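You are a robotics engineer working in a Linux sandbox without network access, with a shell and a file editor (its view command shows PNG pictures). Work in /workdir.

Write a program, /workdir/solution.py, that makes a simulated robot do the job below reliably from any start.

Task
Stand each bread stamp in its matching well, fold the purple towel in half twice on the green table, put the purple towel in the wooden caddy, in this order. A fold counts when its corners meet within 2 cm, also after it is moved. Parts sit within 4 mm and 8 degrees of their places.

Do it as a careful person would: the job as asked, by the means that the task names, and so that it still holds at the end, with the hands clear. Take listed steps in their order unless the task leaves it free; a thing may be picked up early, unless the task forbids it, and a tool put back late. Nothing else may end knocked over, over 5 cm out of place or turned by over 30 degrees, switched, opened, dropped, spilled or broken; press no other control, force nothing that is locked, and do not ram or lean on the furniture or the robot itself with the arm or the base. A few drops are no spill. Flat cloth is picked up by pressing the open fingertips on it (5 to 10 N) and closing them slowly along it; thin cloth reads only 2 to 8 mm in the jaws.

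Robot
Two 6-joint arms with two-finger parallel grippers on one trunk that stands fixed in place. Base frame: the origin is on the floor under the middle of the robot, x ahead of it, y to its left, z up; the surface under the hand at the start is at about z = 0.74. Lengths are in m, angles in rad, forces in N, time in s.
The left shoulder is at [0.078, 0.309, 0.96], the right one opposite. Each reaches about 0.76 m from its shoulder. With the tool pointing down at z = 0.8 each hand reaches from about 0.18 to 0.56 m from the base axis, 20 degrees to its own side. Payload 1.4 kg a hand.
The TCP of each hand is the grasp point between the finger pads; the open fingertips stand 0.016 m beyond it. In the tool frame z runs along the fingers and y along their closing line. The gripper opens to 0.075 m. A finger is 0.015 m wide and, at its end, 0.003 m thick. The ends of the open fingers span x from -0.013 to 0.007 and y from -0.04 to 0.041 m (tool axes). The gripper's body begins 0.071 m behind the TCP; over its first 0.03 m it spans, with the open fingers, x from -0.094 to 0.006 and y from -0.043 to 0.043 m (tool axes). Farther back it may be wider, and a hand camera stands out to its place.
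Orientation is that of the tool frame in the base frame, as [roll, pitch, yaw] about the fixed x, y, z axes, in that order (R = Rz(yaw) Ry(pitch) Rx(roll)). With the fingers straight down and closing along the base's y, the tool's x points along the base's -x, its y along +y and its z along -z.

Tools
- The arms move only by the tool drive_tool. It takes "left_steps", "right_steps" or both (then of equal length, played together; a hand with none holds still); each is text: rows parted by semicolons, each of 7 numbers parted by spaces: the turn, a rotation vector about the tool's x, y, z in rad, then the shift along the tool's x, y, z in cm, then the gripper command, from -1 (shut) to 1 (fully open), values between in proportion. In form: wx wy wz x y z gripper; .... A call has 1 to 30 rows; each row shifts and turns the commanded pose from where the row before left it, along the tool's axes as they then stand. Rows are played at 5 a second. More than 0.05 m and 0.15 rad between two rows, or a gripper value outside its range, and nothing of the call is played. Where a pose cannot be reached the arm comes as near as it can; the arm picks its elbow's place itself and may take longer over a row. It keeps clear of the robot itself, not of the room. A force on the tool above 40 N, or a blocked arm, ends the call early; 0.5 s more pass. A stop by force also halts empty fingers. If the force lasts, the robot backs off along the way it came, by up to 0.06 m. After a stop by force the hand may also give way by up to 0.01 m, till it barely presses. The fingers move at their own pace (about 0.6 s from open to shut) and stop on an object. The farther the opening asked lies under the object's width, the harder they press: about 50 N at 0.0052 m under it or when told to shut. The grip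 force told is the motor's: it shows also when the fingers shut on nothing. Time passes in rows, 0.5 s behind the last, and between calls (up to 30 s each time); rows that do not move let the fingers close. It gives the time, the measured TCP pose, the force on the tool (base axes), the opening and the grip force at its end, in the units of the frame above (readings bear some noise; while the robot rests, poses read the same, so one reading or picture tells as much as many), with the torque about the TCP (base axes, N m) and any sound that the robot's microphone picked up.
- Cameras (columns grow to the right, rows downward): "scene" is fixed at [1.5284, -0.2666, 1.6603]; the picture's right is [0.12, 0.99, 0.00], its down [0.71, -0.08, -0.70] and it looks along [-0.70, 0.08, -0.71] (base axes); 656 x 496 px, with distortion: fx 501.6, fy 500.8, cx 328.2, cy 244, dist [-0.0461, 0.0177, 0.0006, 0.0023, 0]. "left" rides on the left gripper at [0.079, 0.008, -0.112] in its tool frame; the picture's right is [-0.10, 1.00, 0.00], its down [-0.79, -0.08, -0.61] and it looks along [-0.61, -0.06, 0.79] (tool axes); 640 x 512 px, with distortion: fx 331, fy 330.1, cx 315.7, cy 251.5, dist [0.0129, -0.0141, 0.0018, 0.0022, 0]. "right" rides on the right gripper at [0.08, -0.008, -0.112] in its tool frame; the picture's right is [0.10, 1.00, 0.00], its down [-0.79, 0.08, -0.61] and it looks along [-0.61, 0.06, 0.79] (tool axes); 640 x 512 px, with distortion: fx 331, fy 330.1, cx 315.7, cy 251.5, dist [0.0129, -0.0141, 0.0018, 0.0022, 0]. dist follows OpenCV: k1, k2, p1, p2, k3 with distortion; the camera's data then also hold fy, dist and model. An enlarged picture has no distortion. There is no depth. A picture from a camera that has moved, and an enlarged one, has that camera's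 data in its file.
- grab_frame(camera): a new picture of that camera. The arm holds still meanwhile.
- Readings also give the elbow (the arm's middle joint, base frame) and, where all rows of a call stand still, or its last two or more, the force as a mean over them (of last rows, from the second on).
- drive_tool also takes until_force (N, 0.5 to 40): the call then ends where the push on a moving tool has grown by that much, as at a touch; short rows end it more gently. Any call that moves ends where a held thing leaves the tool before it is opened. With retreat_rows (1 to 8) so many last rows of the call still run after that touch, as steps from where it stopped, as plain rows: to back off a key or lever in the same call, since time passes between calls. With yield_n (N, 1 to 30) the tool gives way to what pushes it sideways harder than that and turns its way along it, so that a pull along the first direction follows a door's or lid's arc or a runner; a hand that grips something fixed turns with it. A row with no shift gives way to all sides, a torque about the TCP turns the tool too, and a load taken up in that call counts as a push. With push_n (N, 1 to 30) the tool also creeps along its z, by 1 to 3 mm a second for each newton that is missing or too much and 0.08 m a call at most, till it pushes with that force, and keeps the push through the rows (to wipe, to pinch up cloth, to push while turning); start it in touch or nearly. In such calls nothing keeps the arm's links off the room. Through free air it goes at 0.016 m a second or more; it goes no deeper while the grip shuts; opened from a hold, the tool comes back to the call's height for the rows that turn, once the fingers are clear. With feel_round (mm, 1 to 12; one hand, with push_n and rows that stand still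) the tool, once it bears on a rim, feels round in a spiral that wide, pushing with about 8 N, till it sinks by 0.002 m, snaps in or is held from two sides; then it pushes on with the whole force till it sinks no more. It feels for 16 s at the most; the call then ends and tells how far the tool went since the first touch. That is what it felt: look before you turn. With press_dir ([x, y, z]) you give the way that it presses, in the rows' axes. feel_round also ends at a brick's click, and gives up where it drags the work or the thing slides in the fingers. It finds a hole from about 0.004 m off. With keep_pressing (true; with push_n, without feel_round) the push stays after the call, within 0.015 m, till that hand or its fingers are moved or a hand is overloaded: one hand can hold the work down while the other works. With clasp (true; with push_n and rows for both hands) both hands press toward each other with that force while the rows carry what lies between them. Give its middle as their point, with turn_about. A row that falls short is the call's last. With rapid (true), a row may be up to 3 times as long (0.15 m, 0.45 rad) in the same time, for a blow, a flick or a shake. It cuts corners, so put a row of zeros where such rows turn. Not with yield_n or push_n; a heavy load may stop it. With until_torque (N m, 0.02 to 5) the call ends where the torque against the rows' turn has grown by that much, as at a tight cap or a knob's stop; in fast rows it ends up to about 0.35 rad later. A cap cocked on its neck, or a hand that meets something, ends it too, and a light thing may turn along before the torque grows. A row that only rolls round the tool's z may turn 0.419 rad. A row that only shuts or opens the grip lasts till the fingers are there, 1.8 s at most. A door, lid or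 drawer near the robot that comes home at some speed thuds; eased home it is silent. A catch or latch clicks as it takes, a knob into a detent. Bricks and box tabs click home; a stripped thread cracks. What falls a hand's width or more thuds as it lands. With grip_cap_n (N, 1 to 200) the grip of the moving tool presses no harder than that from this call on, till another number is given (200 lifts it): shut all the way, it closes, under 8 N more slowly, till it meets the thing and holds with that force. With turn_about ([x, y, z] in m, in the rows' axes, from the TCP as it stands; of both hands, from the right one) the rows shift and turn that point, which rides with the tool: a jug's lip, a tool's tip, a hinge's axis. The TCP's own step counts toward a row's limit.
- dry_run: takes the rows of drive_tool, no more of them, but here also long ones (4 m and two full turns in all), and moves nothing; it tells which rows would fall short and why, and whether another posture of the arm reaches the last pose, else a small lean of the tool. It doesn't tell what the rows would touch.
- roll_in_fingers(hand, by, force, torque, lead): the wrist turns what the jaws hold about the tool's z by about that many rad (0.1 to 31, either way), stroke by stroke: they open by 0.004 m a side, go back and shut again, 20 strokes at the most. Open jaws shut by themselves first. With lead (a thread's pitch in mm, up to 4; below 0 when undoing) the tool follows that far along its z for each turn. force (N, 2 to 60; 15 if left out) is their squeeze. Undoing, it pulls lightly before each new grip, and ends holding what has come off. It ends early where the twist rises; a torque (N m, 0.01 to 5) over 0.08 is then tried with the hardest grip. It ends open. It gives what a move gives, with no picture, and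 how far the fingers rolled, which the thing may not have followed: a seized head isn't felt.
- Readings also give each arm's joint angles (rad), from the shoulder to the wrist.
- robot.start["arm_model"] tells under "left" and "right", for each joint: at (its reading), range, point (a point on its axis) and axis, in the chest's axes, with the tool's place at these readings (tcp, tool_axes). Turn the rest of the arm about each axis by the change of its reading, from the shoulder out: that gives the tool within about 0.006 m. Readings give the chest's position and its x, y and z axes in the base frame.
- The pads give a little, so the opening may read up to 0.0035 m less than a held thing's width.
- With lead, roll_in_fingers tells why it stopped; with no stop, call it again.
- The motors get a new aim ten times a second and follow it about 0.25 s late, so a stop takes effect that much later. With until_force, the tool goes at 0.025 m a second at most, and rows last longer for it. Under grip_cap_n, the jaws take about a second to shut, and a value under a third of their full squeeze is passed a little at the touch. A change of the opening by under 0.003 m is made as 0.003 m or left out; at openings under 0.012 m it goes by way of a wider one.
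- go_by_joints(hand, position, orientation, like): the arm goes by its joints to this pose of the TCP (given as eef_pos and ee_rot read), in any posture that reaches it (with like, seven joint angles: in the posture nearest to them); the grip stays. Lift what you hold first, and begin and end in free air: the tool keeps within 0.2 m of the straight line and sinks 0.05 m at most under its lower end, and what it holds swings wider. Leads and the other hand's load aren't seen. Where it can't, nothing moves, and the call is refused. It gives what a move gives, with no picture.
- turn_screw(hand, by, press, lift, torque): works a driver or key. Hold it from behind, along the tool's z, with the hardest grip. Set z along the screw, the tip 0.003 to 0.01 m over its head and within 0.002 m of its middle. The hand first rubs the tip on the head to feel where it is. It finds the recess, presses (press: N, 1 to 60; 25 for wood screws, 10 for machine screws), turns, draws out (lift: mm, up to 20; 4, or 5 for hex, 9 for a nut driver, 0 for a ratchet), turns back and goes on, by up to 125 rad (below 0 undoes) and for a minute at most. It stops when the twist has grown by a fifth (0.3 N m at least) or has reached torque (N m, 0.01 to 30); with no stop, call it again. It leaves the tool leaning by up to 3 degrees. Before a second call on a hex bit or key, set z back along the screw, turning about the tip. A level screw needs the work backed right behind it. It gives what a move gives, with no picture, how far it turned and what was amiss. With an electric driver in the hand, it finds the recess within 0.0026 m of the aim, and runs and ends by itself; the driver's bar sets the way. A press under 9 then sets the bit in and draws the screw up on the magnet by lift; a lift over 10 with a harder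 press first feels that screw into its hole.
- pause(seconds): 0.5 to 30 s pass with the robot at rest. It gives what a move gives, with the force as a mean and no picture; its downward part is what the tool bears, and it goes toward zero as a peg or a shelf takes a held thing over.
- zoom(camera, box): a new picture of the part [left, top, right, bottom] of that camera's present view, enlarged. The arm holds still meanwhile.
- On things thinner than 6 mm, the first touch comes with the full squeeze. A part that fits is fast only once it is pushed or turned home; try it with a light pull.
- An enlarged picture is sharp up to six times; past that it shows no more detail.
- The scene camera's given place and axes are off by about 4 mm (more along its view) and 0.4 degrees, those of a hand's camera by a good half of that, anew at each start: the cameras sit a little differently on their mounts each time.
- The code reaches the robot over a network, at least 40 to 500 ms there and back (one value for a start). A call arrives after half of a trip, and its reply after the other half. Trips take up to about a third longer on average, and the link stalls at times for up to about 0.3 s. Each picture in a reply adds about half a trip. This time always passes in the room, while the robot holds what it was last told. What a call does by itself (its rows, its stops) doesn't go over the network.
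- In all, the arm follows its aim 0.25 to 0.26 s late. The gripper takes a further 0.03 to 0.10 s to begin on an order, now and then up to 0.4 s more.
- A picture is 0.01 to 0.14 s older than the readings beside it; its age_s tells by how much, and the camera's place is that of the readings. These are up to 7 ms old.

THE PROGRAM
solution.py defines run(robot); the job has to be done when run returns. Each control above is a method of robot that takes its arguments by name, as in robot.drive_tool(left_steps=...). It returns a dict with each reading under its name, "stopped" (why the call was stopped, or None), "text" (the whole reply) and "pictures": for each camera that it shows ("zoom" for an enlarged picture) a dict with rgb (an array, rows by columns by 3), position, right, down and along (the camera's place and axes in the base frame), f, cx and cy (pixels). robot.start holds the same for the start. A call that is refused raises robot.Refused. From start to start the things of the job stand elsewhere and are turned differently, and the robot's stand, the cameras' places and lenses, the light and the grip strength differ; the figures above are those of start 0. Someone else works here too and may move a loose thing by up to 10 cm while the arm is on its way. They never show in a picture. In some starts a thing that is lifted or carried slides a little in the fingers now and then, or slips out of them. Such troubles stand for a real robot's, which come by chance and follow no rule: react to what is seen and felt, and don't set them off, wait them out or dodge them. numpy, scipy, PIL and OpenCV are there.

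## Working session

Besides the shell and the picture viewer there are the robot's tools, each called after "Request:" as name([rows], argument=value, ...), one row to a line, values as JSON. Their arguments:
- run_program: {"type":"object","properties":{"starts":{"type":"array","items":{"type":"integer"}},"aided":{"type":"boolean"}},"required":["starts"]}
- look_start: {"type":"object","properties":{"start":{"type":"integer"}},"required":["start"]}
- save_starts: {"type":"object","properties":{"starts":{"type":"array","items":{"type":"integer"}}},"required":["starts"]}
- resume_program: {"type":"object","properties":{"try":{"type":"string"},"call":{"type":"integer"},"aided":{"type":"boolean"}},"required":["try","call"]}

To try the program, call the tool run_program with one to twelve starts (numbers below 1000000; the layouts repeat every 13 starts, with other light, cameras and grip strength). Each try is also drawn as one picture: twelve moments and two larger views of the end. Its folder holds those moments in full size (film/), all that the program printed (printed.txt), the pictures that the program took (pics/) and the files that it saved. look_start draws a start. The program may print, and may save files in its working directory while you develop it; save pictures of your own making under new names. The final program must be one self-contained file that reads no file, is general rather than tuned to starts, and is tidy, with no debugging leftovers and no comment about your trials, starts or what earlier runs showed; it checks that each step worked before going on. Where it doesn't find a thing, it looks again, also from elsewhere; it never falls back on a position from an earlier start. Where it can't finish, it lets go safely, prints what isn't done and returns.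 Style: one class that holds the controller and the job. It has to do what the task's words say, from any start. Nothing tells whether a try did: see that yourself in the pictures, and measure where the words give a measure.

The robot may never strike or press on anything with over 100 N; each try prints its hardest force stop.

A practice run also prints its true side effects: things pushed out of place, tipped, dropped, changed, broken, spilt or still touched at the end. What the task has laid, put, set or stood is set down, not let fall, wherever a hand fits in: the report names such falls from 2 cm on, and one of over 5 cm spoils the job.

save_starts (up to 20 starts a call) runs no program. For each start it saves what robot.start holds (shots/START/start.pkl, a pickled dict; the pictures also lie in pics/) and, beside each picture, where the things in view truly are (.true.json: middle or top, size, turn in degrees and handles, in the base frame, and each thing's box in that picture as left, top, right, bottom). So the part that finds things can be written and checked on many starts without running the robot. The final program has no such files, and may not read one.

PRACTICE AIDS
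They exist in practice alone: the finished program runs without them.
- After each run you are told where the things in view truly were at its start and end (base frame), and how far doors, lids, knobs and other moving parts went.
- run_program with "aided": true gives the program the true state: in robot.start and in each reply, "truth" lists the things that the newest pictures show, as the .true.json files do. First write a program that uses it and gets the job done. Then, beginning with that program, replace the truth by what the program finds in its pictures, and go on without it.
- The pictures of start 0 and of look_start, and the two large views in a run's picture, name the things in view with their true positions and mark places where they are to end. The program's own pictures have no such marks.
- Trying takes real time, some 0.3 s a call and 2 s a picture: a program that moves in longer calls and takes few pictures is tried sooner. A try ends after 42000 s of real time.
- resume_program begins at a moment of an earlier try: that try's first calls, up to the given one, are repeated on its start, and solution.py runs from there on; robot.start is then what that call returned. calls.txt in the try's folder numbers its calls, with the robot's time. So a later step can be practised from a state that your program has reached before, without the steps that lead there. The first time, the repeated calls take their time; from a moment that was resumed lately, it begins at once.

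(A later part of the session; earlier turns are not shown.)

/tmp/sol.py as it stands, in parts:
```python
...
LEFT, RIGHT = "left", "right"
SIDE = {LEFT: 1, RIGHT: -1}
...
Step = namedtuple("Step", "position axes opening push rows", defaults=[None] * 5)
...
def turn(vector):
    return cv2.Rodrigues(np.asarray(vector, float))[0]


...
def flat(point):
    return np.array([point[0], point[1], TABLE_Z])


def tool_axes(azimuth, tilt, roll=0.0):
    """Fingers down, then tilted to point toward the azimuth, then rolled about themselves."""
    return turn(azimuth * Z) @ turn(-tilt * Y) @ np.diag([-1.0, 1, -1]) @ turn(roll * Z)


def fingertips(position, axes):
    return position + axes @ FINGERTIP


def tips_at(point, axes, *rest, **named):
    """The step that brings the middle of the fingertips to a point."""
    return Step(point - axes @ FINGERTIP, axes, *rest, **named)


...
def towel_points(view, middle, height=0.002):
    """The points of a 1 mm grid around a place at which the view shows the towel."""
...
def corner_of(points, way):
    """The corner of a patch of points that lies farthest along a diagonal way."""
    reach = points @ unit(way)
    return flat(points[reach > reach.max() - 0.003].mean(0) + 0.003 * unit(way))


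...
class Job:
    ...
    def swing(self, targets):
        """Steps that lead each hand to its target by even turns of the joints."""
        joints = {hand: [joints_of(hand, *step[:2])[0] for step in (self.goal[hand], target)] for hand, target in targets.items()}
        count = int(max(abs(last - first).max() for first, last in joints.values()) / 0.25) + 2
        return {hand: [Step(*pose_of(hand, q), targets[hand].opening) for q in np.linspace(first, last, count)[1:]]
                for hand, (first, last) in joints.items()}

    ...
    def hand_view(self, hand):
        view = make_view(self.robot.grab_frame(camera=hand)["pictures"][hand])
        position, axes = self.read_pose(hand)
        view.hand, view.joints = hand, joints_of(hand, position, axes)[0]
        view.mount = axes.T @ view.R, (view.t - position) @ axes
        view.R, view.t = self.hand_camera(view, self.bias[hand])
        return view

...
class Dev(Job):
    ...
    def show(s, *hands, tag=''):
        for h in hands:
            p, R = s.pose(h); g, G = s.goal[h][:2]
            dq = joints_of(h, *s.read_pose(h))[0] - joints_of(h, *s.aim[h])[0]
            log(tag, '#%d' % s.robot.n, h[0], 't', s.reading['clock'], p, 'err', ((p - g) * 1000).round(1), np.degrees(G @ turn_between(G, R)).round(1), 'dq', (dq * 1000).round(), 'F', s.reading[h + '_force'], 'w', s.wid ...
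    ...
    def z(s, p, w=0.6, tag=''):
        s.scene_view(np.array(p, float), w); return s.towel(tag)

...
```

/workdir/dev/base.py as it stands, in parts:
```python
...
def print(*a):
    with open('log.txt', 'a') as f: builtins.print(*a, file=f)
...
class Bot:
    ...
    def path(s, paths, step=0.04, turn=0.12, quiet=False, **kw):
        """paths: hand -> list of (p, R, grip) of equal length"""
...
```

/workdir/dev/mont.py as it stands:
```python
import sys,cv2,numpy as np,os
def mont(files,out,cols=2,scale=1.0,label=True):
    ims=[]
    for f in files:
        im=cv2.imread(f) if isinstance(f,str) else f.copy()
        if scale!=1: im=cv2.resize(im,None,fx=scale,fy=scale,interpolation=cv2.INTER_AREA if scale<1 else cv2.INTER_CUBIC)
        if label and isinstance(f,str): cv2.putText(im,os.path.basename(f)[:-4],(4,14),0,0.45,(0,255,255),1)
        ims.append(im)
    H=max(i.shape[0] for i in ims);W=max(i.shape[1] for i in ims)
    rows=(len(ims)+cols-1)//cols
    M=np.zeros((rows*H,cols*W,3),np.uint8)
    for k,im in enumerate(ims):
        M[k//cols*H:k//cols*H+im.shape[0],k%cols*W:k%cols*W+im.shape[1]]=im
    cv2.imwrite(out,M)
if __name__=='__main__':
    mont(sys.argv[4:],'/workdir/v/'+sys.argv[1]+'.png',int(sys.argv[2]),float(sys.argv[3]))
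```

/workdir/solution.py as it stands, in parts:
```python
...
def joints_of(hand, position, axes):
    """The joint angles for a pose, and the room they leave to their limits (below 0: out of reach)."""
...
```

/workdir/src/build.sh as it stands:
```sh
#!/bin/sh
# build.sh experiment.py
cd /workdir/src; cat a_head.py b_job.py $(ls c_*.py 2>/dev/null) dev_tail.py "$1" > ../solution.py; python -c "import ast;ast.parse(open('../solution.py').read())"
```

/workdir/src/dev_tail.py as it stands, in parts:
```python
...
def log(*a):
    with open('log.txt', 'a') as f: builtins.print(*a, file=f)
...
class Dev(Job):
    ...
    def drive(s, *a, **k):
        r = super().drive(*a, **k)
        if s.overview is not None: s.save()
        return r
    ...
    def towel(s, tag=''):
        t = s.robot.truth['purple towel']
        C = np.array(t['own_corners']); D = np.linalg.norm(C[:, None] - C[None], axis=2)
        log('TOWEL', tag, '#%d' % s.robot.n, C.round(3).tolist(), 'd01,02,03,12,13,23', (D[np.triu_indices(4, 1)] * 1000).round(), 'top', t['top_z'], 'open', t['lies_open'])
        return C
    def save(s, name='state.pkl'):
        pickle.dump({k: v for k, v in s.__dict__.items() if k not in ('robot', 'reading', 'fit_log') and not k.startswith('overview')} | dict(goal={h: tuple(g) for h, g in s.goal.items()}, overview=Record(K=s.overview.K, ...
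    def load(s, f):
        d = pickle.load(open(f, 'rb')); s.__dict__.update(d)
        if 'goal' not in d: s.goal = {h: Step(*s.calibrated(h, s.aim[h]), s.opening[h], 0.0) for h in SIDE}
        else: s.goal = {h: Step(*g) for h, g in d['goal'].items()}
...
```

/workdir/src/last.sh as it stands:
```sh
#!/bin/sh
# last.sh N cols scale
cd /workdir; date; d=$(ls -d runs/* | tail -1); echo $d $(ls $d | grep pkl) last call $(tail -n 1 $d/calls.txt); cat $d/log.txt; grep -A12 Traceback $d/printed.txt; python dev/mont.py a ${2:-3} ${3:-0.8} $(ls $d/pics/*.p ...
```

View /workdir/v/a.png

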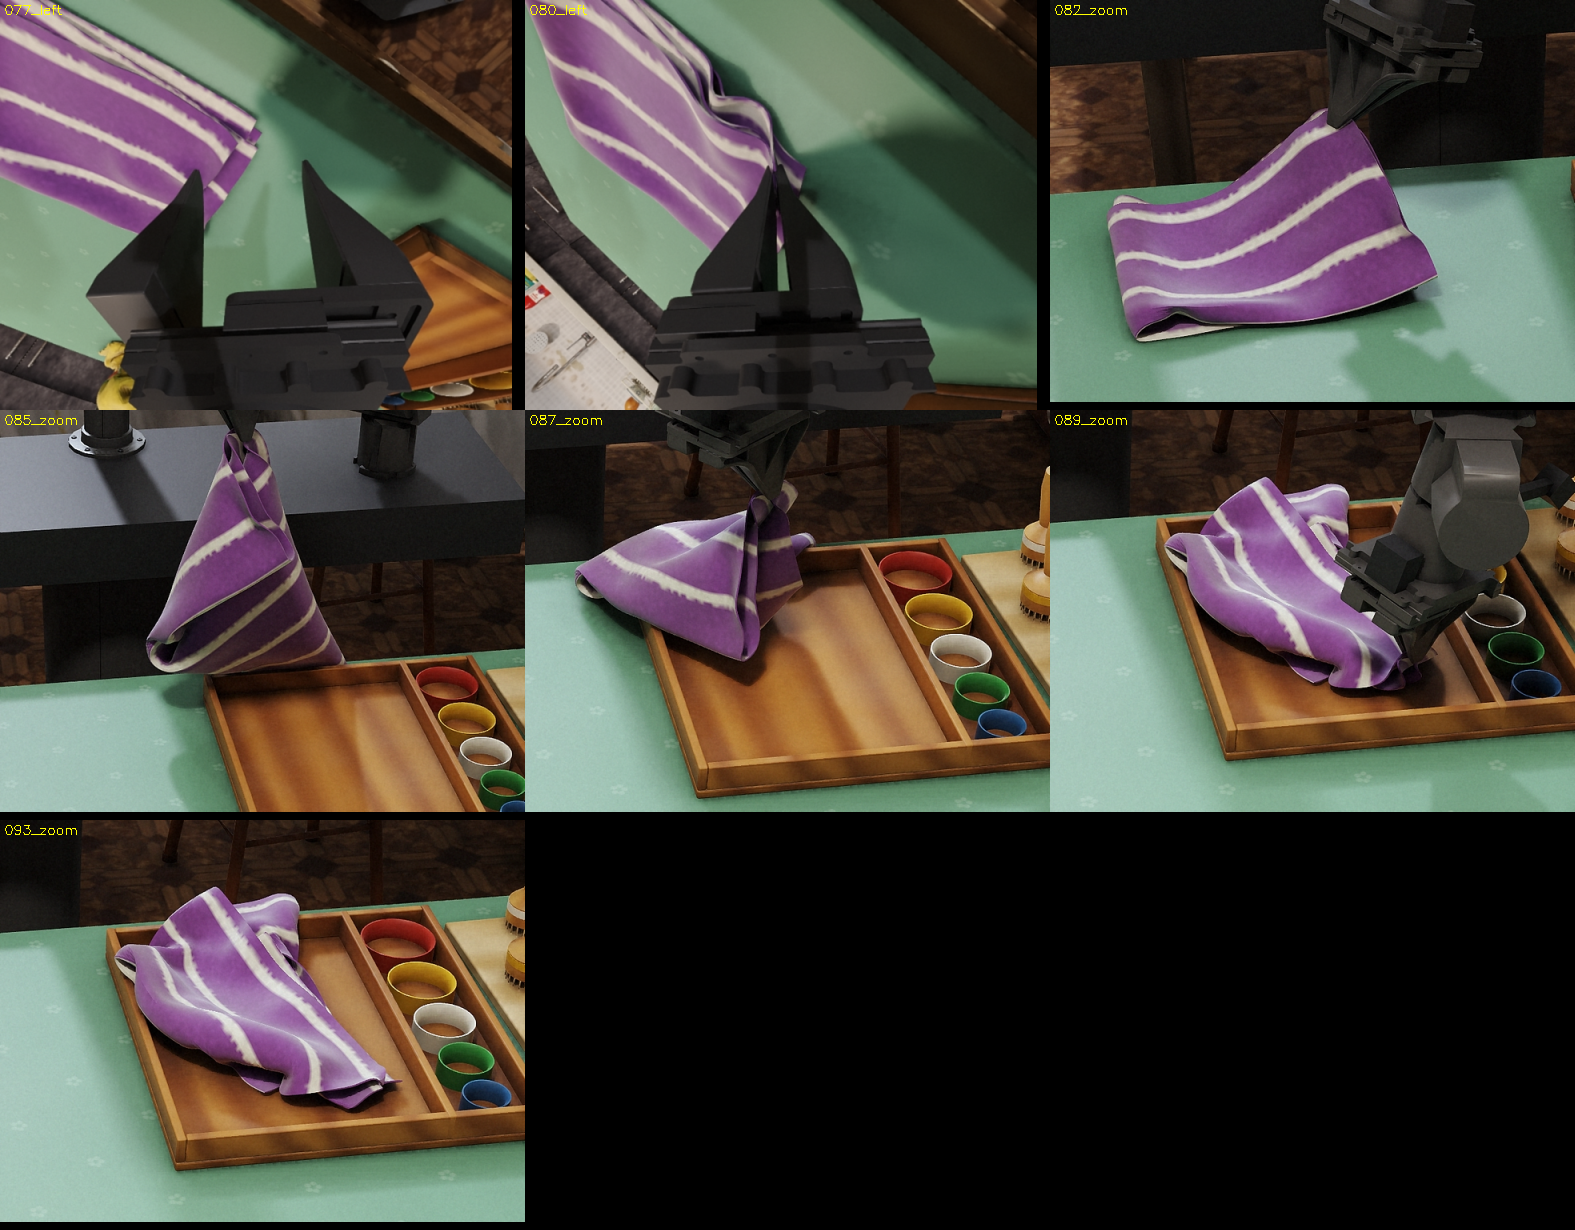

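```bash
cd /workdir; for d in 024 025 026 027 028 029 030 031 032; do echo "== $d: $(grep -o "runs/0[0-9]*_start4/[0-9a-z_]*.pkl" runs/${d}_start4/solution.py | tail -1)"; grep -E "^TOWEL" runs/${d}_start4/log.txt | cut -c1-210; done; cat src/e20.py src/e16.py src/e18.py
```

```text
== 024: runs/023_start4/014_state.pkl
TOWEL folded #4 [[0.337, -0.309, 0.749], [0.328, -0.31, 0.744], [0.329, -0.317, 0.743], [0.328, -0.313, 0.741]] d01,02,03,12,13,23 [10. 13. 13.  7.  4.  5.] top 0.764 open 0.27
== 025: runs/024_start4/004_state.pkl
TOWEL pinched #4 [[0.332, -0.3, 0.748], [0.326, -0.303, 0.743], [0.328, -0.311, 0.743], [0.327, -0.306, 0.741]] d01,02,03,12,13,23 [ 8. 13. 10.  8.  4.  5.] top 0.776 open 0.24
== 026: runs/025_start4/002_state.pkl
== 027: runs/025_start4/002_state.pkl
TOWEL up #2 [[0.306, -0.07, 0.838], [0.386, -0.095, 0.753], [0.389, -0.111, 0.767], [0.311, -0.028, 0.789]] d01,02,03,12,13,23 [119. 117.  65.  21. 107. 116.] top 1.032 open 0.1
TOWEL over #4 [[0.52, 0.077, 0.86], [0.566, 0.097, 0.756], [0.573, 0.106, 0.774], [0.544, 0.047, 0.792]] d01,02,03,12,13,23 [115. 105.  78.  21.  65.  68.] top 1.034 open 0.1
TOWEL broom #6 [[0.485, 0.095, 0.749], [0.562, 0.097, 0.754], [0.563, 0.099, 0.775], [0.536, 0.058, 0.751]] d01,02,03,12,13,23 [77. 82. 63. 21. 47. 55.] top 0.906 open 0.17
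TOWEL laid #8 [[0.487, 0.104, 0.749], [0.566, 0.1, 0.75], [0.551, 0.111, 0.771], [0.516, 0.063, 0.749]] d01,02,03,12,13,23 [79. 68. 50. 28. 62. 63.] top 0.822 open 0.21
== 028: runs/024_start4/004_state.pkl
TOWEL strip #1 [[0.337, -0.309, 0.749], [0.328, -0.31, 0.744], [0.329, -0.317, 0.743], [0.328, -0.313, 0.741]] d01,02,03,12,13,23 [10. 13. 13.  7.  4.  5.] top 0.764 open 0.27
TOWEL  #1 [[0.337, -0.309, 0.749], [0.328, -0.31, 0.744], [0.329, -0.317, 0.743], [0.328, -0.313, 0.741]] d01,02,03,12,13,23 [10. 13. 13.  7.  4.  5.] top 0.764 open 0.27
TOWEL hover #4 [[0.337, -0.309, 0.749], [0.328, -0.31, 0.744], [0.329, -0.317, 0.743], [0.328, -0.313, 0.741]] d01,02,03,12,13,23 [10. 13. 13.  7.  4.  5.] top 0.764 open 0.27
TOWEL pinched #6 [[0.341, -0.3, 0.747], [0.334, -0.303, 0.743], [0.337, -0.312, 0.743], [0.335, -0.307, 0.741]] d01,02,03,12,13,23 [ 9. 13. 11.  9.  5.  6.] top 0.765 open 0.23
TOWEL up #8 [[0.346, -0.3, 0.757], [0.351, -0.304, 0.748], [0.358, -0.313, 0.749], [0.359, -0.306, 0.744]] d01,02,03,12,13,23 [11. 19. 19. 11.  9.  9.] top 0.907 open 0.1
TOWEL turned #10 [[0.365, -0.08, 0.761], [0.366, -0.086, 0.75], [0.358, -0.097, 0.75], [0.365, -0.093, 0.747]] d01,02,03,12,13,23 [13. 21. 19. 14.  8.  9.] top 0.916 open 0.1
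TOWEL laid #12 [[0.361, -0.002, 0.741], [0.377, -0.01, 0.741], [0.366, -0.023, 0.741], [0.389, -0.008, 0.741]] d01,02,03,12,13,23 [18. 22. 29. 17. 12. 27.] top 0.803 open 0.16
TOWEL in #16 [[0.355, 0.003, 0.741], [0.368, -0.007, 0.741], [0.356, -0.017, 0.741], [0.384, -0.004, 0.741]] d01,02,03,12,13,23 [16. 20. 30. 16. 16. 31.] top 0.809 open 0.2
== 029: runs/028_start4/007_state.pkl
== 030: runs/028_start4/007_state.pkl
TOWEL turned #2 [[0.381, 0.025, 0.77], [0.382, 0.016, 0.76], [0.378, 0.008, 0.756], [0.392, -0.001, 0.75]] d01,02,03,12,13,23 [13. 22. 35. 10. 22. 18.] top 0.92 open 0.11
TOWEL wall #4 [[0.397, 0.062, 0.749], [0.404, 0.058, 0.768], [0.39, 0.049, 0.78], [0.411, 0.039, 0.793]] d01,02,03,12,13,23 [21. 34. 52. 21. 32. 27.] top 0.85 open 0.14
TOWEL laid #6 [[0.403, 0.107, 0.749], [0.409, 0.095, 0.75], [0.398, 0.086, 0.749], [0.427, 0.072, 0.749]] d01,02,03,12,13,23 [13. 22. 42. 14. 29. 32.] top 0.79 open 0.17
TOWEL open #8 [[0.405, 0.108, 0.749], [0.411, 0.096, 0.75], [0.4, 0.086, 0.749], [0.429, 0.072, 0.749]] d01,02,03,12,13,23 [13. 23. 43. 15. 30. 32.] top 0.808 open 0.2
TOWEL in #11 [[0.405, 0.108, 0.749], [0.411, 0.096, 0.75], [0.4, 0.086, 0.749], [0.429, 0.072, 0.749]] d01,02,03,12,13,23 [13. 23. 43. 15. 30. 32.] top 0.808 open 0.2
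== 031: runs/025_start4/002_state.pkl
TOWEL before #2 [[0.312, -0.063, 0.746], [0.314, -0.089, 0.743], [0.314, -0.108, 0.743], [0.314, -0.103, 0.741]] d01,02,03,12,13,23 [26. 45. 40. 19. 14.  5.] top 0.856 open 0.23
TOWEL on #4 [[0.318, 0.034, 0.771], [0.323, 0.014, 0.746], [0.321, -0.011, 0.743], [0.321, -0.005, 0.741]] d01,02,03,12,13,23 [32. 53. 49. 25. 20.  6.] top 0.837 open 0.26
TOWEL in #6 [[0.332, 0.123, 0.771], [0.333, 0.096, 0.764], [0.333, 0.074, 0.763], [0.333, 0.077, 0.759]] d01,02,03,12,13,23 [28. 50. 48. 22. 20.  5.] top 0.85 open 0.24
TOWEL open #8 [[0.332, 0.126, 0.772], [0.333, 0.097, 0.764], [0.333, 0.074, 0.763], [0.333, 0.078, 0.759]] d01,02,03,12,13,23 [30. 53. 50. 23. 20.  6.] top 0.804 open 0.24
== 032: runs/025_start4/002_state.pkl
TOWEL pinched #3 [[0.317, -0.284, 0.745], [0.329, -0.298, 0.744], [0.33, -0.307, 0.743], [0.329, -0.302, 0.741]] d01,02,03,12,13,23 [18. 26. 22.  9.  5.  5.] top 0.774 open 0.25
TOWEL before #6 [[0.342, -0.161, 0.744], [0.357, -0.177, 0.744], [0.36, -0.19, 0.743], [0.358, -0.186, 0.741]] d01,02,03,12,13,23 [22. 34. 30. 13. 10.  5.] top 0.829 open 0.24
def run(robot):
    j = Dev(robot); j.load('/workdir/runs/025_start4/002_state.pkl'); t0 = time.time()
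    edge = flat([0.412, -0.107]); A = j.A
    S = shovel(j, LEFT, edge, -Y, tool_axes(0, 0.5), s=0.04, lead=0.018); j.show(LEFT); j.hand_view(LEFT); j.z([0.42, -0.17, 0.76], 0.3, 'pinched')
    p = fingertips(*S[:2])
    j.drive({LEFT: [tips_at(p + [0, 0.015, 0.025], S.axes, push=0), tips_at(p + [0.02, 0.12, 0.07], S.axes)]}, pace=0.025); j.show(LEFT); j.hand_view(LEFT); j.z([0.43, -0.08, 0.76], 0.35, 'before')
    log('real', time.time() - t0)
def run(robot):
    j = Dev(robot); j.load('/workdir/runs/024_start4/004_state.pkl'); t0 = time.time()
    view, P, K = j.strip([0.41, -0.21, 0.74]); C = j.towel() + j.off
    err = K[2] - flat(C.mean(0)); log('err', err, 'off', j.off)
    P = P - err; K = [k - err for k in K]
    gap = 0.065
    yr = K[2][1] + 0.025; xr = P[abs(P[:, 1] - yr) < 0.01][:, 0].max()
    inward = {LEFT: unit(-X - Y), RIGHT: -X}
    B = {LEFT: K[0] + 0.045 * inward[LEFT], RIGHT: flat([xr - 0.042, yr])}
    M = {h: B[h] - gap / 2 * inward[h] for h in SIDE}
    base = {LEFT: tool_axes(-np.pi / 4, 0), RIGHT: tool_axes(np.pi / 2, 0)}
    A = {LEFT: j.leaned(LEFT, M[LEFT] + 0.0 * Z, base[LEFT], 0.12), RIGHT: tool_axes(np.pi / 2, 0.3)}
    A[LEFT] = tool_axes(-np.pi / 4, np.arccos(-A[LEFT][2, 2]))
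    A = {h: turn(0.07 * np.cross(inward[h], Z)) @ A[h] for h in SIDE}
    log(B, [A[h][:, 2] for h in SIDE], [(A[h][:, 1] * np.sign(A[h][:, 1] @ inward[h])) for h in SIDE])
    span = np.linalg.norm(B[LEFT] - B[RIGHT]); a0 = heading(B[LEFT] - B[RIGHT]); m0 = (B[LEFT] + B[RIGHT]) / 2
    wall = j.caddy.t[1] - 0.137; cx = j.caddy.t[0]
    def at(h, m, a, least=0.0):
        if h == RIGHT: least = max(least, 0.35)
        p = m + SIDE[h] * span / 2 * level(a)
        spin = (a - a0) * (0.75 if h == LEFT else 1)
        return tips_at(p, j.leaned(h, p, turn(spin * Z) @ tool_axes(heading(-base[h][:, 0]), least)), push=0)
    path = [(m0 + [-0.015, 0, 0.03], a0, 0.3), (m0 + [-0.07, 0, 0.15], a0, 0.3), (np.array([0.43, wall - 0.15, 0.9]), a0 / 2, 0.2), (np.array([cx, wall - 0.05, 0.885]), 0, 0)]
    path += [(np.array([cx, wall + dy, TABLE_Z + z]), 0, 0) for dy, z in ((0.02, 0.125), (0.06, 0.08), (0.1, 0.045), (0.135, 0.025))]
    for m, a, l in path: log([(round(j.room(h, *at(h, m, a, l)[:2]), 2), at(h, m, a, l).axes[:, 2].round(2), joints_of(h, *at(h, m, a, l)[:2])[0][5].round(2)) for h in SIDE])
    j.drive(j.swing({h: tips_at(M[h] + 0.05 * Z, A[h], gap) for h in SIDE})); j.drive({h: [tips_at(M[h] + 0.025 * Z, A[h])] for h in SIDE}); j.z([0.43, -0.2, 0.76], 0.4, 'hover')
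    j.pinch(M, A, gap, inward); j.show(*SIDE); j.z([0.43, -0.2, 0.76], 0.4, 'pinched')
    def go(part, pace=0.03):
        log(j.drive({h: [at(h, *p) for p in part] for h in SIDE}, pace=pace)); j.show(*SIDE)
    go(path[:2]); j.z([0.4, -0.2, 0.83], 0.45, 'up')
    go(path[2:4]); j.z([cx, wall - 0.05, 0.83], 0.45, 'turned')
    go(path[4:], 0.02); j.z([cx, wall + 0.1, 0.76], 0.45, 'laid')
    j.drive({h: [Step(opening=0.025, rows=2), at(h, path[-1][0] + [0, 0.02, -0.005], 0), at(h, path[-1][0] + [0, -0.01, 0.1], 0)] for h in SIDE}, pace=0.025)
    j.park(RIGHT); j.park(LEFT); j.z([cx, wall + 0.1, 0.75], 0.4, 'in')
    log('real', time.time() - t0)
def run(robot):
    j = Dev(robot); j.load('/workdir/runs/028_start4/007_state.pkl'); t0 = time.time()
    cx, cy = j.caddy.t[:2]; wall = cy - 0.137; span = 0.146
    path = [([0.385, -0.217, 0.9], 1, 0.5), ([0.42, wall - 0.2, 0.9], 0.75, 0.7), ([0.44, wall - 0.15, 0.9], 0.5, 0.8), ([cx - 0.01, wall - 0.1, 0.9], 0.25, 0.8), ([cx, wall - 0.05, 0.9], 0, 0.8)]
    path += [([cx, wall + dy, TABLE_Z + z], 0, l) for dy, z, l in ((0.02, 0.135, 0.8), (0.06, 0.085, 0.8), (0.1, 0.045, 0.72), (0.15, 0.025, 0.62))]
    az = {LEFT: (-110, -45), RIGHT: (5, 90)}
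    def at(h, m, f, lean): return tilted(j, h, np.array(m) + SIDE[h] * span / 2 * level(f * np.pi / 2), np.radians(az[h][0] + f * (az[h][1] - az[h][0])), lean if h == RIGHT else 0.4 * f)
    def go(part, pace=0.03):
        log(j.drive({h: [at(h, *p) for p in part] for h in SIDE}, pace=pace)); j.show(*SIDE)
    go(path[:5]); j.z([cx, wall - 0.05, 0.83], 0.45, 'turned')
    go(path[5:7], 0.02); j.z([cx, wall + 0.03, 0.78], 0.45, 'wall')
    go(path[7:], 0.02); j.z([cx, wall + 0.1, 0.76], 0.45, 'laid')
    m = np.array(path[-1][0])
    j.drive({h: [Step(opening=0.025, rows=2), at(h, m + [0, 0.015, -0.003], 0, 0.62), at(h, m + [0, 0.0, 0.1], 0, 0.7)] for h in SIDE}, pace=0.025); j.z([cx, wall + 0.1, 0.76], 0.45, 'open')
    j.park(RIGHT); j.park(LEFT); j.z([cx, wall + 0.1, 0.75], 0.4, 'in')
    log('real', time.time() - t0)grep: runs/026_start4/log.txt: No such file or directory
```

```bash
cd /workdir/src; cat >> dev_tail.py <<'E'
def roll_up(j, edge, inward, base, s=0.038, lead=0.01, rise=0.003, most=0.2, push=10, n=6, keep=1.0, hover=True):
    """keep=1: outer finger stays, keep=0: inner finger stays"""
    g0 = s + lead
    def st(h, g, z=-0.002, **k):
        a = min(most, np.arcsin(min(1, rise / max(g, 1e-3)))); R = turn(a * np.cross(inward[h], Z)) @ base[h]
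        way = R[:, 1] * np.sign(R[:, 1] @ inward[h]); outer = edge[h] + (-lead + (1 - keep) * (g0 - g)) * inward[h]
        return tips_at(outer + z * Z + g / 2 * way, R, g, **k)
    if hover: j.drive(j.swing({h: st(h, g0, 0.04) for h in edge}))
    j.drive({h: [st(h, g0, 0.02), st(h, g0, 0.007), st(h, g0, push=push, rows=3)] + [st(h, g) for g in np.linspace(g0, 0.01, n + 1)[1:]] + [Step(opening=0.0), Step(rows=2)] for h in edge})
    weak = [h for h in edge if j.reading[h + '_grip_force'] < 15]
    if weak: log('weak', weak); j.drive({h: [Step(opening=0.008), Step(opening=0.0), Step(rows=2)] for h in weak})
    return {h: st(h, 0.01) for h in edge}
E
cat > e30.py <<'E'
def run(robot):
    j = Dev(robot); j.load('/workdir/runs/024_start4/004_state.pkl'); t0 = time.time()
    view, P, K = j.strip([0.41, -0.21, 0.74]); C = j.towel() + j.off
    err = K[2] - flat(C.mean(0)); log('err', err, 'off', j.off); P = P - err
    base = {LEFT: tool_axes(-np.pi / 2, 0.25), RIGHT: tool_axes(np.pi / 2, 0.15)}
    ys = {LEFT: P[:, 1].max() - 0.022, RIGHT: C[:, 1].max() + 0.015}
    edge = {h: flat([P[abs(P[:, 1] - ys[h]) < 0.01][:, 0].min(), ys[h]]) for h in SIDE}; log(edge)
    j.drive(j.swing({h: tips_at(edge[h] + 0.015 * X + 0.06 * Z, base[h], 0.048) for h in SIDE}))
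    for h in SIDE:
        Q = towel_points(j.hand_view(h), edge[h], 0.003); Q = Q[np.linalg.norm(Q - edge[h], axis=1) < 0.06]
        log(h, corner_of(Q, -X + SIDE[h] * Y), Q[abs(Q[:, 1] - ys[h]) < 0.01][:, 0].min())
    j.edge, j.base = edge, base; j.save()
    log('real', time.time() - t0)
E
./build.sh e30.py
```

```text
(no output)
```

Request:
resume_program(try="024_start4", call=56, aided=true)

```text
start 4: the program ran to its end; ended at 115 s after 4 calls; force stops 0; side effects: none; picture: runs/042_start4/film.png
truly, at the start (base frame, m): wooden caddy middle [0.47, 0.19, 0.755], turned 90.0 degrees; smallest bread stamp middle [0.479, 0.393, 0.796], turned 92.0 degrees; small bread stamp middle [0.612, 0.427, 0.796], turned 101.0 degrees; medium bread stamp middle [0.342, 0.416, 0.796], turned -164.0 degrees; large bread stamp middle [0.418, 0.391, 0.796], turned 92.0 degrees; largest bread stamp middle [0.546, 0.395, 0.796], turned 92.0 degrees; purple towel middle [0.457, -0.304, 0.741], its own corners [[0.643, -0.087, 0.741], [0.329, -0.055, 0.742], [0.278, -0.513, 0.741], [0.593, -0.546, 0.74]], 100% lying open; green table top [0.67, 0.07, 0.74], turned 90.0 degrees; wooden caddy top [0.47, 0.154, 0.748], turned 90.0 degrees; stamp board middle [0.482, 0.393, 0.745], turned 92.0 degrees
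truly, at the end (base frame, m): wooden caddy middle [0.47, 0.19, 0.755], turned 90.0 degrees; smallest bread stamp middle [0.479, 0.393, 0.796], turned 92.0 degrees; small bread stamp middle [0.612, 0.427, 0.796], turned 101.0 degrees; medium bread stamp middle [0.342, 0.416, 0.796], turned -164.0 degrees; large bread stamp middle [0.418, 0.391, 0.796], turned 92.0 degrees; largest bread stamp middle [0.546, 0.395, 0.796], turned 92.0 degrees; purple towel middle [0.412, -0.211, 0.745], its own corners [[0.337, -0.309, 0.749], [0.328, -0.31, 0.744], [0.329, -0.317, 0.743], [0.328, -0.313, 0.741]], 27% lying open; green table top [0.67, 0.07, 0.74], turned 90.0 degrees; wooden caddy top [0.47, 0.154, 0.748], turned 90.0 degrees
```

```bash
cd /workdir/src; ./last.sh 3 3 0.8
```

```text
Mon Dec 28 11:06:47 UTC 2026
runs/042_start4 002_state.pkl 004_state.pkl last call 60 115.3 s grab_frame
TOWEL strip #1 [[0.337, -0.309, 0.749], [0.328, -0.31, 0.744], [0.329, -0.317, 0.743], [0.328, -0.313, 0.741]] d01,02,03,12,13,23 [10. 13. 13.  7.  4.  5.] top 0.764 open 0.27
K [[0.502, -0.119], [0.327, -0.102], [0.344, -0.322], [0.5, -0.342]]
TOWEL  #1 [[0.337, -0.309, 0.749], [0.328, -0.31, 0.744], [0.329, -0.317, 0.743], [0.328, -0.313, 0.741]] d01,02,03,12,13,23 [10. 13. 13.  7.  4.  5.] top 0.764 open 0.27
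err [ 0.0075 -0.0069  0.    ] off [ 0.0064 -0.0025  0.    ]
{'left': array([ 0.3175, -0.1081,  0.74  ]), 'right': array([ 0.3315, -0.2965,  0.74  ])}
left [ 0.342  -0.1099  0.74  ] 0.34249072920084245
right [ 0.3316 -0.3232  0.74  ] 0.32949072920084244
real 15.068050384521484
```

View /workdir/v/a.png

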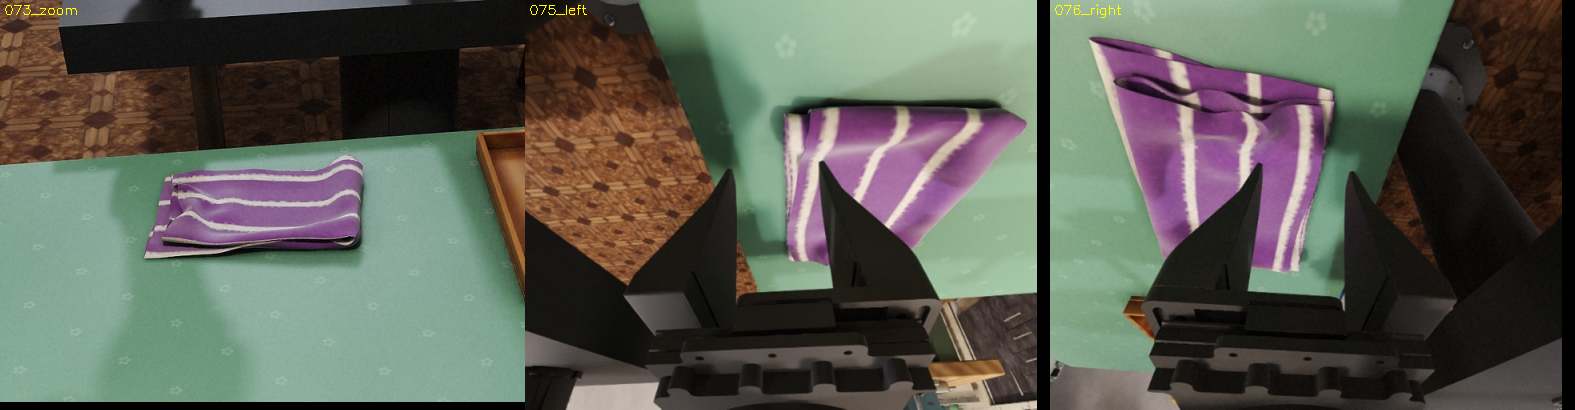

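```bash
cd /workdir/src; cat > e31.py <<'E'
def run(robot):
    j = Dev(robot); j.load('/workdir/runs/042_start4/004_state.pkl'); t0 = time.time()
    base = {LEFT: tool_axes(-np.pi / 2, 0.45), RIGHT: tool_axes(np.pi / 2, 0.05)}
    edge = {LEFT: flat([0.342, -0.128]), RIGHT: flat([0.3295, -0.298])}
    S = roll_up(j, edge, {h: X for h in SIDE}, base, s=0.04, lead=0.008, push=10, keep=1.0, hover=False); j.show(*SIDE)
    j.z([0.39, -0.21, 0.76], 0.35, 'grip'); j.hand_view(LEFT); j.hand_view(RIGHT)
    T = {h: fingertips(*S[h][:2]) for h in SIDE}
    j.drive({h: [tips_at(T[h] + 0.02 * Z, S[h].axes, push=0, rows=2), tips_at(T[h] + 0.08 * Z + 0.02 * X, S[h].axes)] for h in SIDE}, pace=0.03); j.show(*SIDE)
    j.z([0.39, -0.21, 0.78], 0.35, 'lift'); j.hand_view(LEFT); j.hand_view(RIGHT)
    log('real', time.time() - t0)
E
./build.sh e31.py
```

```text
(no output)
```

Request:
resume_program(try="042_start4", call=60, aided=true)

```text
start 4: the program ran to its end; ended at 129 s after 9 calls; force stops 0; side effects: bc towel is still touched; picture: runs/043_start4/film.png
truly, at the start (base frame, m): wooden caddy middle [0.47, 0.19, 0.755], turned 90.0 degrees; smallest bread stamp middle [0.479, 0.393, 0.796], turned 92.0 degrees; small bread stamp middle [0.612, 0.427, 0.796], turned 101.0 degrees; medium bread stamp middle [0.342, 0.416, 0.796], turned -164.0 degrees; large bread stamp middle [0.418, 0.391, 0.796], turned 92.0 degrees; largest bread stamp middle [0.546, 0.395, 0.796], turned 92.0 degrees; purple towel middle [0.457, -0.304, 0.741], its own corners [[0.643, -0.087, 0.741], [0.329, -0.055, 0.742], [0.278, -0.513, 0.741], [0.593, -0.546, 0.74]], 100% lying open; green table top [0.67, 0.07, 0.74], turned 90.0 degrees; wooden caddy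 top [0.47, 0.154, 0.748], turned 90.0 degrees; stamp board middle [0.482, 0.393, 0.745], turned 92.0 degrees
truly, at the end (base frame, m): wooden caddy middle [0.47, 0.19, 0.755], turned 90.0 degrees; smallest bread stamp middle [0.479, 0.393, 0.796], turned 92.0 degrees; small bread stamp middle [0.612, 0.427, 0.796], turned 101.0 degrees; medium bread stamp middle [0.342, 0.416, 0.796], turned -164.0 degrees; large bread stamp middle [0.418, 0.391, 0.796], turned 92.0 degrees; largest bread stamp middle [0.546, 0.395, 0.796], turned 92.0 degrees; purple towel middle [0.382, -0.204, 0.768], its own corners [[0.333, -0.303, 0.829], [0.334, -0.305, 0.82], [0.33, -0.308, 0.812], [0.289, -0.294, 0.742]], 24% lying open; green table top [0.67, 0.07, 0.74], turned 90.0 degrees; wooden caddy top [0.47, 0.154, 0.748], turned 90.0 degrees
```

```bash
cd /workdir/src; ./last.sh 6 3 0.8
```

```text
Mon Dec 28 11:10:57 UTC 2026
runs/043_start4 001_state.pkl 002_state.pkl 006_state.pkl last call 69 128.6 s grab_frame
  TEXT 1 stopped in row 12 (right hand): the held thing left the tool; the commanded pose is now the measured one
weak ['left', 'right']
 #2 l t 125.5 [ 0.3581 -0.1268  0.7676] err [-1.5 -0.4  2.6] [ 0.1  0.6 -0. ] dq [ 0. -4. -8. 19. -7.  4.] F [-0.4, 0.4, 2.3] w 0.0034 39.6
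 #2 r t 125.5 [ 0.3437 -0.2973  0.7625] err [5.1 1.7 3.1] [ 0.2 -0.7  0.2] dq [  2.  -5. -11.   4.  -1.  -1.] F [0.8, 0.7, 2.4] w 0.0028 34.4
TOWEL grip #3 [[0.343, -0.303, 0.763], [0.345, -0.304, 0.754], [0.34, -0.307, 0.746], [0.333, -0.312, 0.741]] d01,02,03,12,13,23 [ 9. 18. 26. 10. 19. 10.] top 0.774 open 0.24
 #6 l t 127.9 [ 0.3489 -0.1189  0.8235] err [-7.4 -0.6 -8.3] [ 0.9  1.9 -0.2] dq [  7.  22. -15.  23. -14.  11.] F [-3.4, 3.9, -0.7] w 0.0034 39.8
 #6 r t 127.9 [ 0.3363 -0.2979  0.8291] err [-7.   3.9 -5.4] [0.8 2.2 0.3] dq [  6.  17.  -2.  22. -19.   4.] F [0.4, -0.3, -3.1] w 0.0028 34.2
TOWEL lift #7 [[0.333, -0.303, 0.829], [0.334, -0.305, 0.82], [0.33, -0.308, 0.812], [0.289, -0.294, 0.742]] d01,02,03,12,13,23 [ 9. 18. 98.  9. 91. 82.] top 0.831 open 0.24
real 154.097425699234
```

View /workdir/v/a.png

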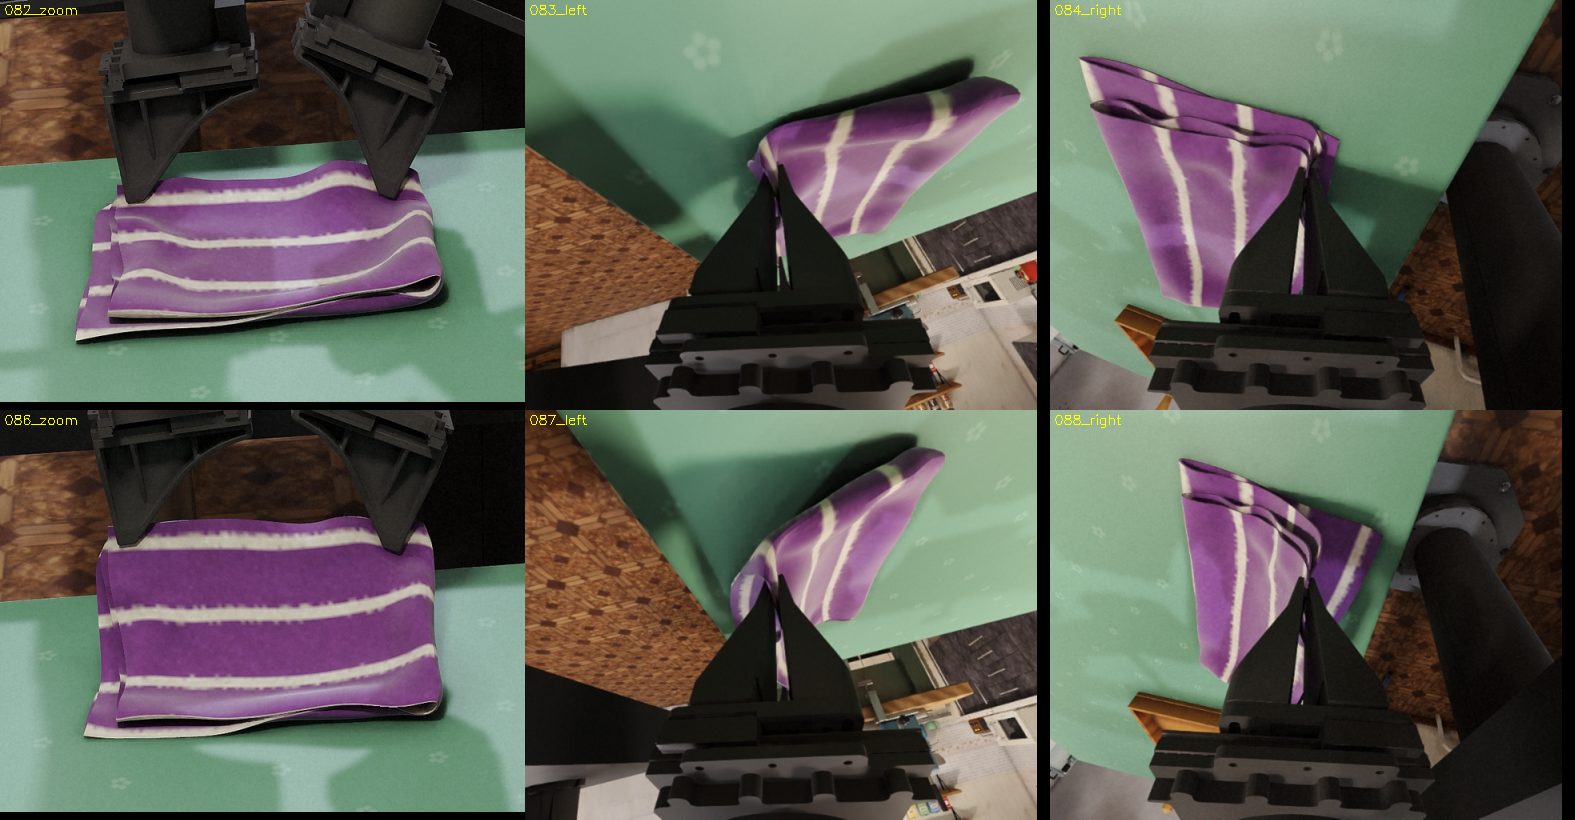

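```bash
cd /workdir; cat > dev/r6.py <<'E'
import sys; sys.path.insert(0,'/workdir')
from solution import *
def rng(h, p, f):
    ok=[a for a in np.arange(-0.5,1.5,0.05) if joints_of(h,*tips_at(np.array(p),f(a))[:2])[1]>0.05]
    return '%.2f..%.2f'%(min(ok),max(ok)) if ok else '   none   '
for h,ys in ((LEFT,(-0.08,-0.13,-0.17)),(RIGHT,(-0.26,-0.31,-0.35))):
  for t in (0,0.2,0.4):
    print(h,'tilt',t,[(x,y,rng(h,[x,y,0.735],lambda a: turn(-a*Y)@tool_axes(-SIDE[h]*np.pi/2,t))) for x in (0.255,0.305) for y in ys])
for h,dy in ((LEFT,0.04),(RIGHT,-0.125)):
  for t in (0,0.2,0.4):
    for cx,cy in ((0.476,0.097),(0.47,0.2),(0.52,0.24)):
      print(h,t,cx,cy,[rng(h,[cx+dx,cy+dy,0.74+z],lambda a: turn(-a*Y)@tool_axes(-SIDE[h]*np.pi/2,t)) for dx,z in ((0.07,0.18),(0.07,0.14),(0,0.08),(-0.06,0.025))])
E
python dev/r6.py; ls runs/018_start4/*.pkl; cat runs/018_start4/log.txt | cut -c1-220; cat runs/019_start4/log.txt | cut -c1-220
```

```text
left tilt 0 [(0.255, -0.08, '-0.50..1.45'), (0.255, -0.13, '-0.15..1.45'), (0.255, -0.17, '0.25..1.45'), (0.305, -0.08, '-0.30..1.45'), (0.305, -0.13, '0.05..1.45'), (0.305, -0.17, '0.40..1.45')]
left tilt 0.2 [(0.255, -0.08, '-0.50..1.45'), (0.255, -0.13, '-0.50..1.45'), (0.255, -0.17, '-0.25..1.45'), (0.305, -0.08, '-0.50..1.45'), (0.305, -0.13, '-0.30..1.45'), (0.305, -0.17, '-0.05..1.45')]
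left tilt 0.4 [(0.255, -0.08, '-0.50..1.40'), (0.255, -0.13, '-0.50..1.45'), (0.255, -0.17, '-0.50..1.45'), (0.305, -0.08, '-0.50..1.35'), (0.305, -0.13, '-0.50..1.45'), (0.305, -0.17, '-0.40..1.45')]
right tilt 0 [(0.255, -0.26, '-0.50..0.40'), (0.255, -0.31, '-0.50..0.30'), (0.255, -0.35, '-0.50..0.30'), (0.305, -0.26, '-0.50..0.60'), (0.305, -0.31, '-0.50..0.50'), (0.305, -0.35, '-0.50..0.50')]
right tilt 0.2 [(0.255, -0.26, '-0.50..0.30'), (0.255, -0.31, '-0.50..0.30'), (0.255, -0.35, '-0.50..0.35'), (0.305, -0.26, '-0.50..0.50'), (0.305, -0.31, '-0.50..0.50'), (0.305, -0.35, '-0.50..0.55')]
right tilt 0.4 [(0.255, -0.26, '-0.50..0.30'), (0.255, -0.31, '-0.50..0.35'), (0.255, -0.35, '-0.50..-0.05'), (0.305, -0.26, '-0.50..0.50'), (0.305, -0.31, '-0.50..0.55'), (0.305, -0.35, '-0.50..0.20')]
left 0 0.476 0.097 ['0.20..1.45', '0.15..1.45', '-0.15..1.35', '-0.40..1.25']
left 0 0.47 0.2 ['0.10..1.45', '-0.00..1.40', '-0.25..1.20', '-0.50..1.05']
left 0 0.52 0.24 ['0.20..1.45', '0.15..1.45', '-0.15..1.25', '-0.40..1.05']
left 0.2 0.476 0.097 ['0.15..1.45', '0.05..1.45', '-0.25..1.25', '-0.50..1.10']
left 0.2 0.47 0.2 ['0.05..1.45', '-0.00..1.40', '-0.30..1.15', '-0.50..0.95']
left 0.2 0.52 0.24 ['0.20..1.45', '0.15..1.45', '-0.15..1.25', '-0.40..1.05']
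left 0.4 0.476 0.097 ['0.05..1.45', '-0.00..1.45', '-0.30..1.20', '-0.50..1.00']
left 0.4 0.47 0.2 ['0.05..1.45', '-0.00..1.40', '-0.30..1.15', '-0.50..0.95']
left 0.4 0.52 0.24 ['0.20..1.45', '0.15..1.45', '-0.15..1.25', '-0.40..1.05']
right 0 0.476 0.097 ['0.45..1.45', '0.40..1.45', '0.05..1.45', '-0.25..1.40']
right 0 0.47 0.2 ['0.80..1.45', '0.75..1.45', '0.40..1.45', '0.10..1.45']
right 0 0.52 0.24 ['1.15..1.45', '1.10..1.45', '0.80..1.45', '0.55..1.45']
right 0.2 0.476 0.097 ['0.30..1.45', '0.25..1.45', '-0.10..1.40', '-0.35..1.30']
right 0.2 0.47 0.2 ['0.60..1.45', '0.50..1.45', '0.20..1.45', '-0.10..1.45']
right 0.2 0.52 0.24 ['0.90..1.45', '0.85..1.45', '0.55..1.45', '0.25..1.45']
right 0.4 0.476 0.097 ['0.20..1.45', '0.15..1.45', '-0.20..1.35', '-0.50..1.20']
right 0.4 0.47 0.2 ['0.40..1.45', '0.35..1.45', '-0.00..1.45', '-0.30..1.40']
right 0.4 0.52 0.24 ['0.75..1.45', '0.65..1.45', '0.35..1.45', '0.05..1.45']
runs/018_start4/018_state.pkl
runs/018_start4/026_state.pkl
runs/018_start4/031_state.pkl
runs/018_start4/035_state.pkl
mount {'left': array([-0.0016,  0.0009, -0.0011]), 'right': array([-0.0005, -0.0002, -0.0004])} corner [ 0.2824 -0.5285  0.74  ] [0.4764 0.1875 0.74  ]
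TOWEL seen #19 [[0.643, -0.087, 0.741], [0.329, -0.055, 0.742], [0.278, -0.513, 0.741], [0.593, -0.546, 0.74]] d01,02,03,12,13,23 [316. 561. 462. 461. 557. 317.] top 0.742 open 1.0
middle [ 0.4772 -0.3034  0.74  ] [ 0.4671 -0.3028  0.74  ] -0.08765388124871071 True
drag [-0.07    0.0829  0.    ]
TOWEL seen #23 [[0.581, 0.0, 0.741], [0.265, 0.025, 0.742], [0.251, -0.433, 0.701], [0.54, -0.459, 0.741]] d01,02,03,12,13,23 [317. 546. 461. 460. 557. 293.] top 0.745 open 1.0
middle [ 0.4166 -0.221   0.74  ] [ 0.4156 -0.2193  0.74  ] -0.06866276214455044 True
[array([-0.0068, -0.0996, -0.995 ]), array([-0., -0., -1.])]
left shift [-0.011 -0.003  0.   ] 0.9330642
right shift [-0.018  0.004  0.   ] 0.895628
pinched #28 l t 68.9 [ 0.4199 -0.0439  0.7574] err [2.  0.9 3.8] [ 0.3 -0.4  0.1] dq [ -1. -49. -36.  21.  22.  -1.] F [0.7, -0.1, 9.3] w 0.0019 44.5
pinched #28 r t 68.9 [ 0.3833 -0.3879  0.7522] err [-3.5  0.7 -1.8] [-0.2  0.8  0.2] dq [  2. -29. -13.  15. -23.  -1.] F [-0.8, 0.5, 6.7] w 0.0022 29.5
None
 #30 l t 72.5 [ 0.2537 -0.0471  0.922 ] err [ 1.3 -4.2 -3.6] [-0.9  0.2 -0.3] dq [ -2.   6.   3. -21. -10.  -6.] F [4.6, -6.4, 0.1] w 0.0019 45.0
 #30 r t 72.5 [ 0.2545 -0.3939  0.9261] err [2.1 0.6 0.1] [0.3 0.  0.2] dq [ 5.  9. -7.  2. -3.  3.] F [3.4, -0.6, 0.7] w 0.0022 29.4
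TOWEL hang #31 [[0.268, 0.003, 0.761], [0.256, -0.006, 0.754], [0.242, -0.454, 0.773], [0.256, -0.449, 0.768]] d01,02,03,12,13,23 [ 17. 458. 452. 449. 443.  16.] top 0.928 open 0.08
None
 #32 l t 74.2 [ 0.2536 -0.0484  0.8073] err [ 1.2 -5.5  1.7] [-1.2  0.1 -0.1] dq [ -1.   0. -10.  -8. -11.  -2.] F [-0.7, -2.0, 1.2] w 0.0019 45.2
 #32 r t 74.2 [ 0.2519 -0.3927  0.8065] err [-0.4  1.8  0.5] [ 0.4 -0.1  0.1] dq [ 1. -3.  2.  3. -6. -0.] F [-1.7, -0.1, 1.4] w 0.0022 29.2
TOWEL low #33 [[0.26, 0.006, 0.647], [0.248, -0.007, 0.641], [0.247, -0.454, 0.653], [0.254, -0.449, 0.649]] d01,02,03,12,13,23 [ 19. 460. 455. 447. 442.   9.] top 0.809 open 0.09
None
 #34 l t 77.3 [ 0.45   -0.0424  0.7704] err [-2.3  0.5 -0.2] [ 0.6 -0.2  0. ] dq [  5. -29.  61. -29.  10.   5.] F [-0.3, -1.2, -1.3] w 0.0019 45.4
 #34 r t 77.3 [ 0.4527 -0.3931  0.7739] err [0.4 1.4 2.9] [ 0.2 -0.2  0.2] dq [ 2. -8.  2.  3. -4. -1.] F [-4.6, 2.2, 1.2] w 0.0022 29.1
TOWEL laid #35 [[0.326, 0.009, 0.741], [0.319, 0.001, 0.743], [0.324, -0.455, 0.743], [0.322, -0.451, 0.741]] d01,02,03,12,13,23 [ 11. 464. 460. 456. 452.   5.] top 0.778 open 0.48
caddy yaw 0.016635881059754574 fix [-0.0025 -0.0033  0.0166] [0.0116 0.0124 0.0022] {'left': array([ 0.0033,  0.0009,  0.0023, -0.0239,  0.0134,  0.086 ]), 'right': array([ 0.0101,  0.004 ,  0.0088, -0.0237,  0.0622,  0.
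TOWEL strip #3 [[0.327, 0.009, 0.741], [0.32, 0.001, 0.743], [0.324, -0.455, 0.743], [0.322, -0.451, 0.741]] d01,02,03,12,13,23 [ 11. 464. 460. 456. 452.   5.] top 0.756 open 0.52
K [[0.472, -0.006], [0.33, -0.004], [0.341, -0.46], [0.496, -0.463]]
width -0.009848994854635003 0.1458463046552528
[ 0.1494  0.0035 -0.9888]
real 52.09165167808533
```

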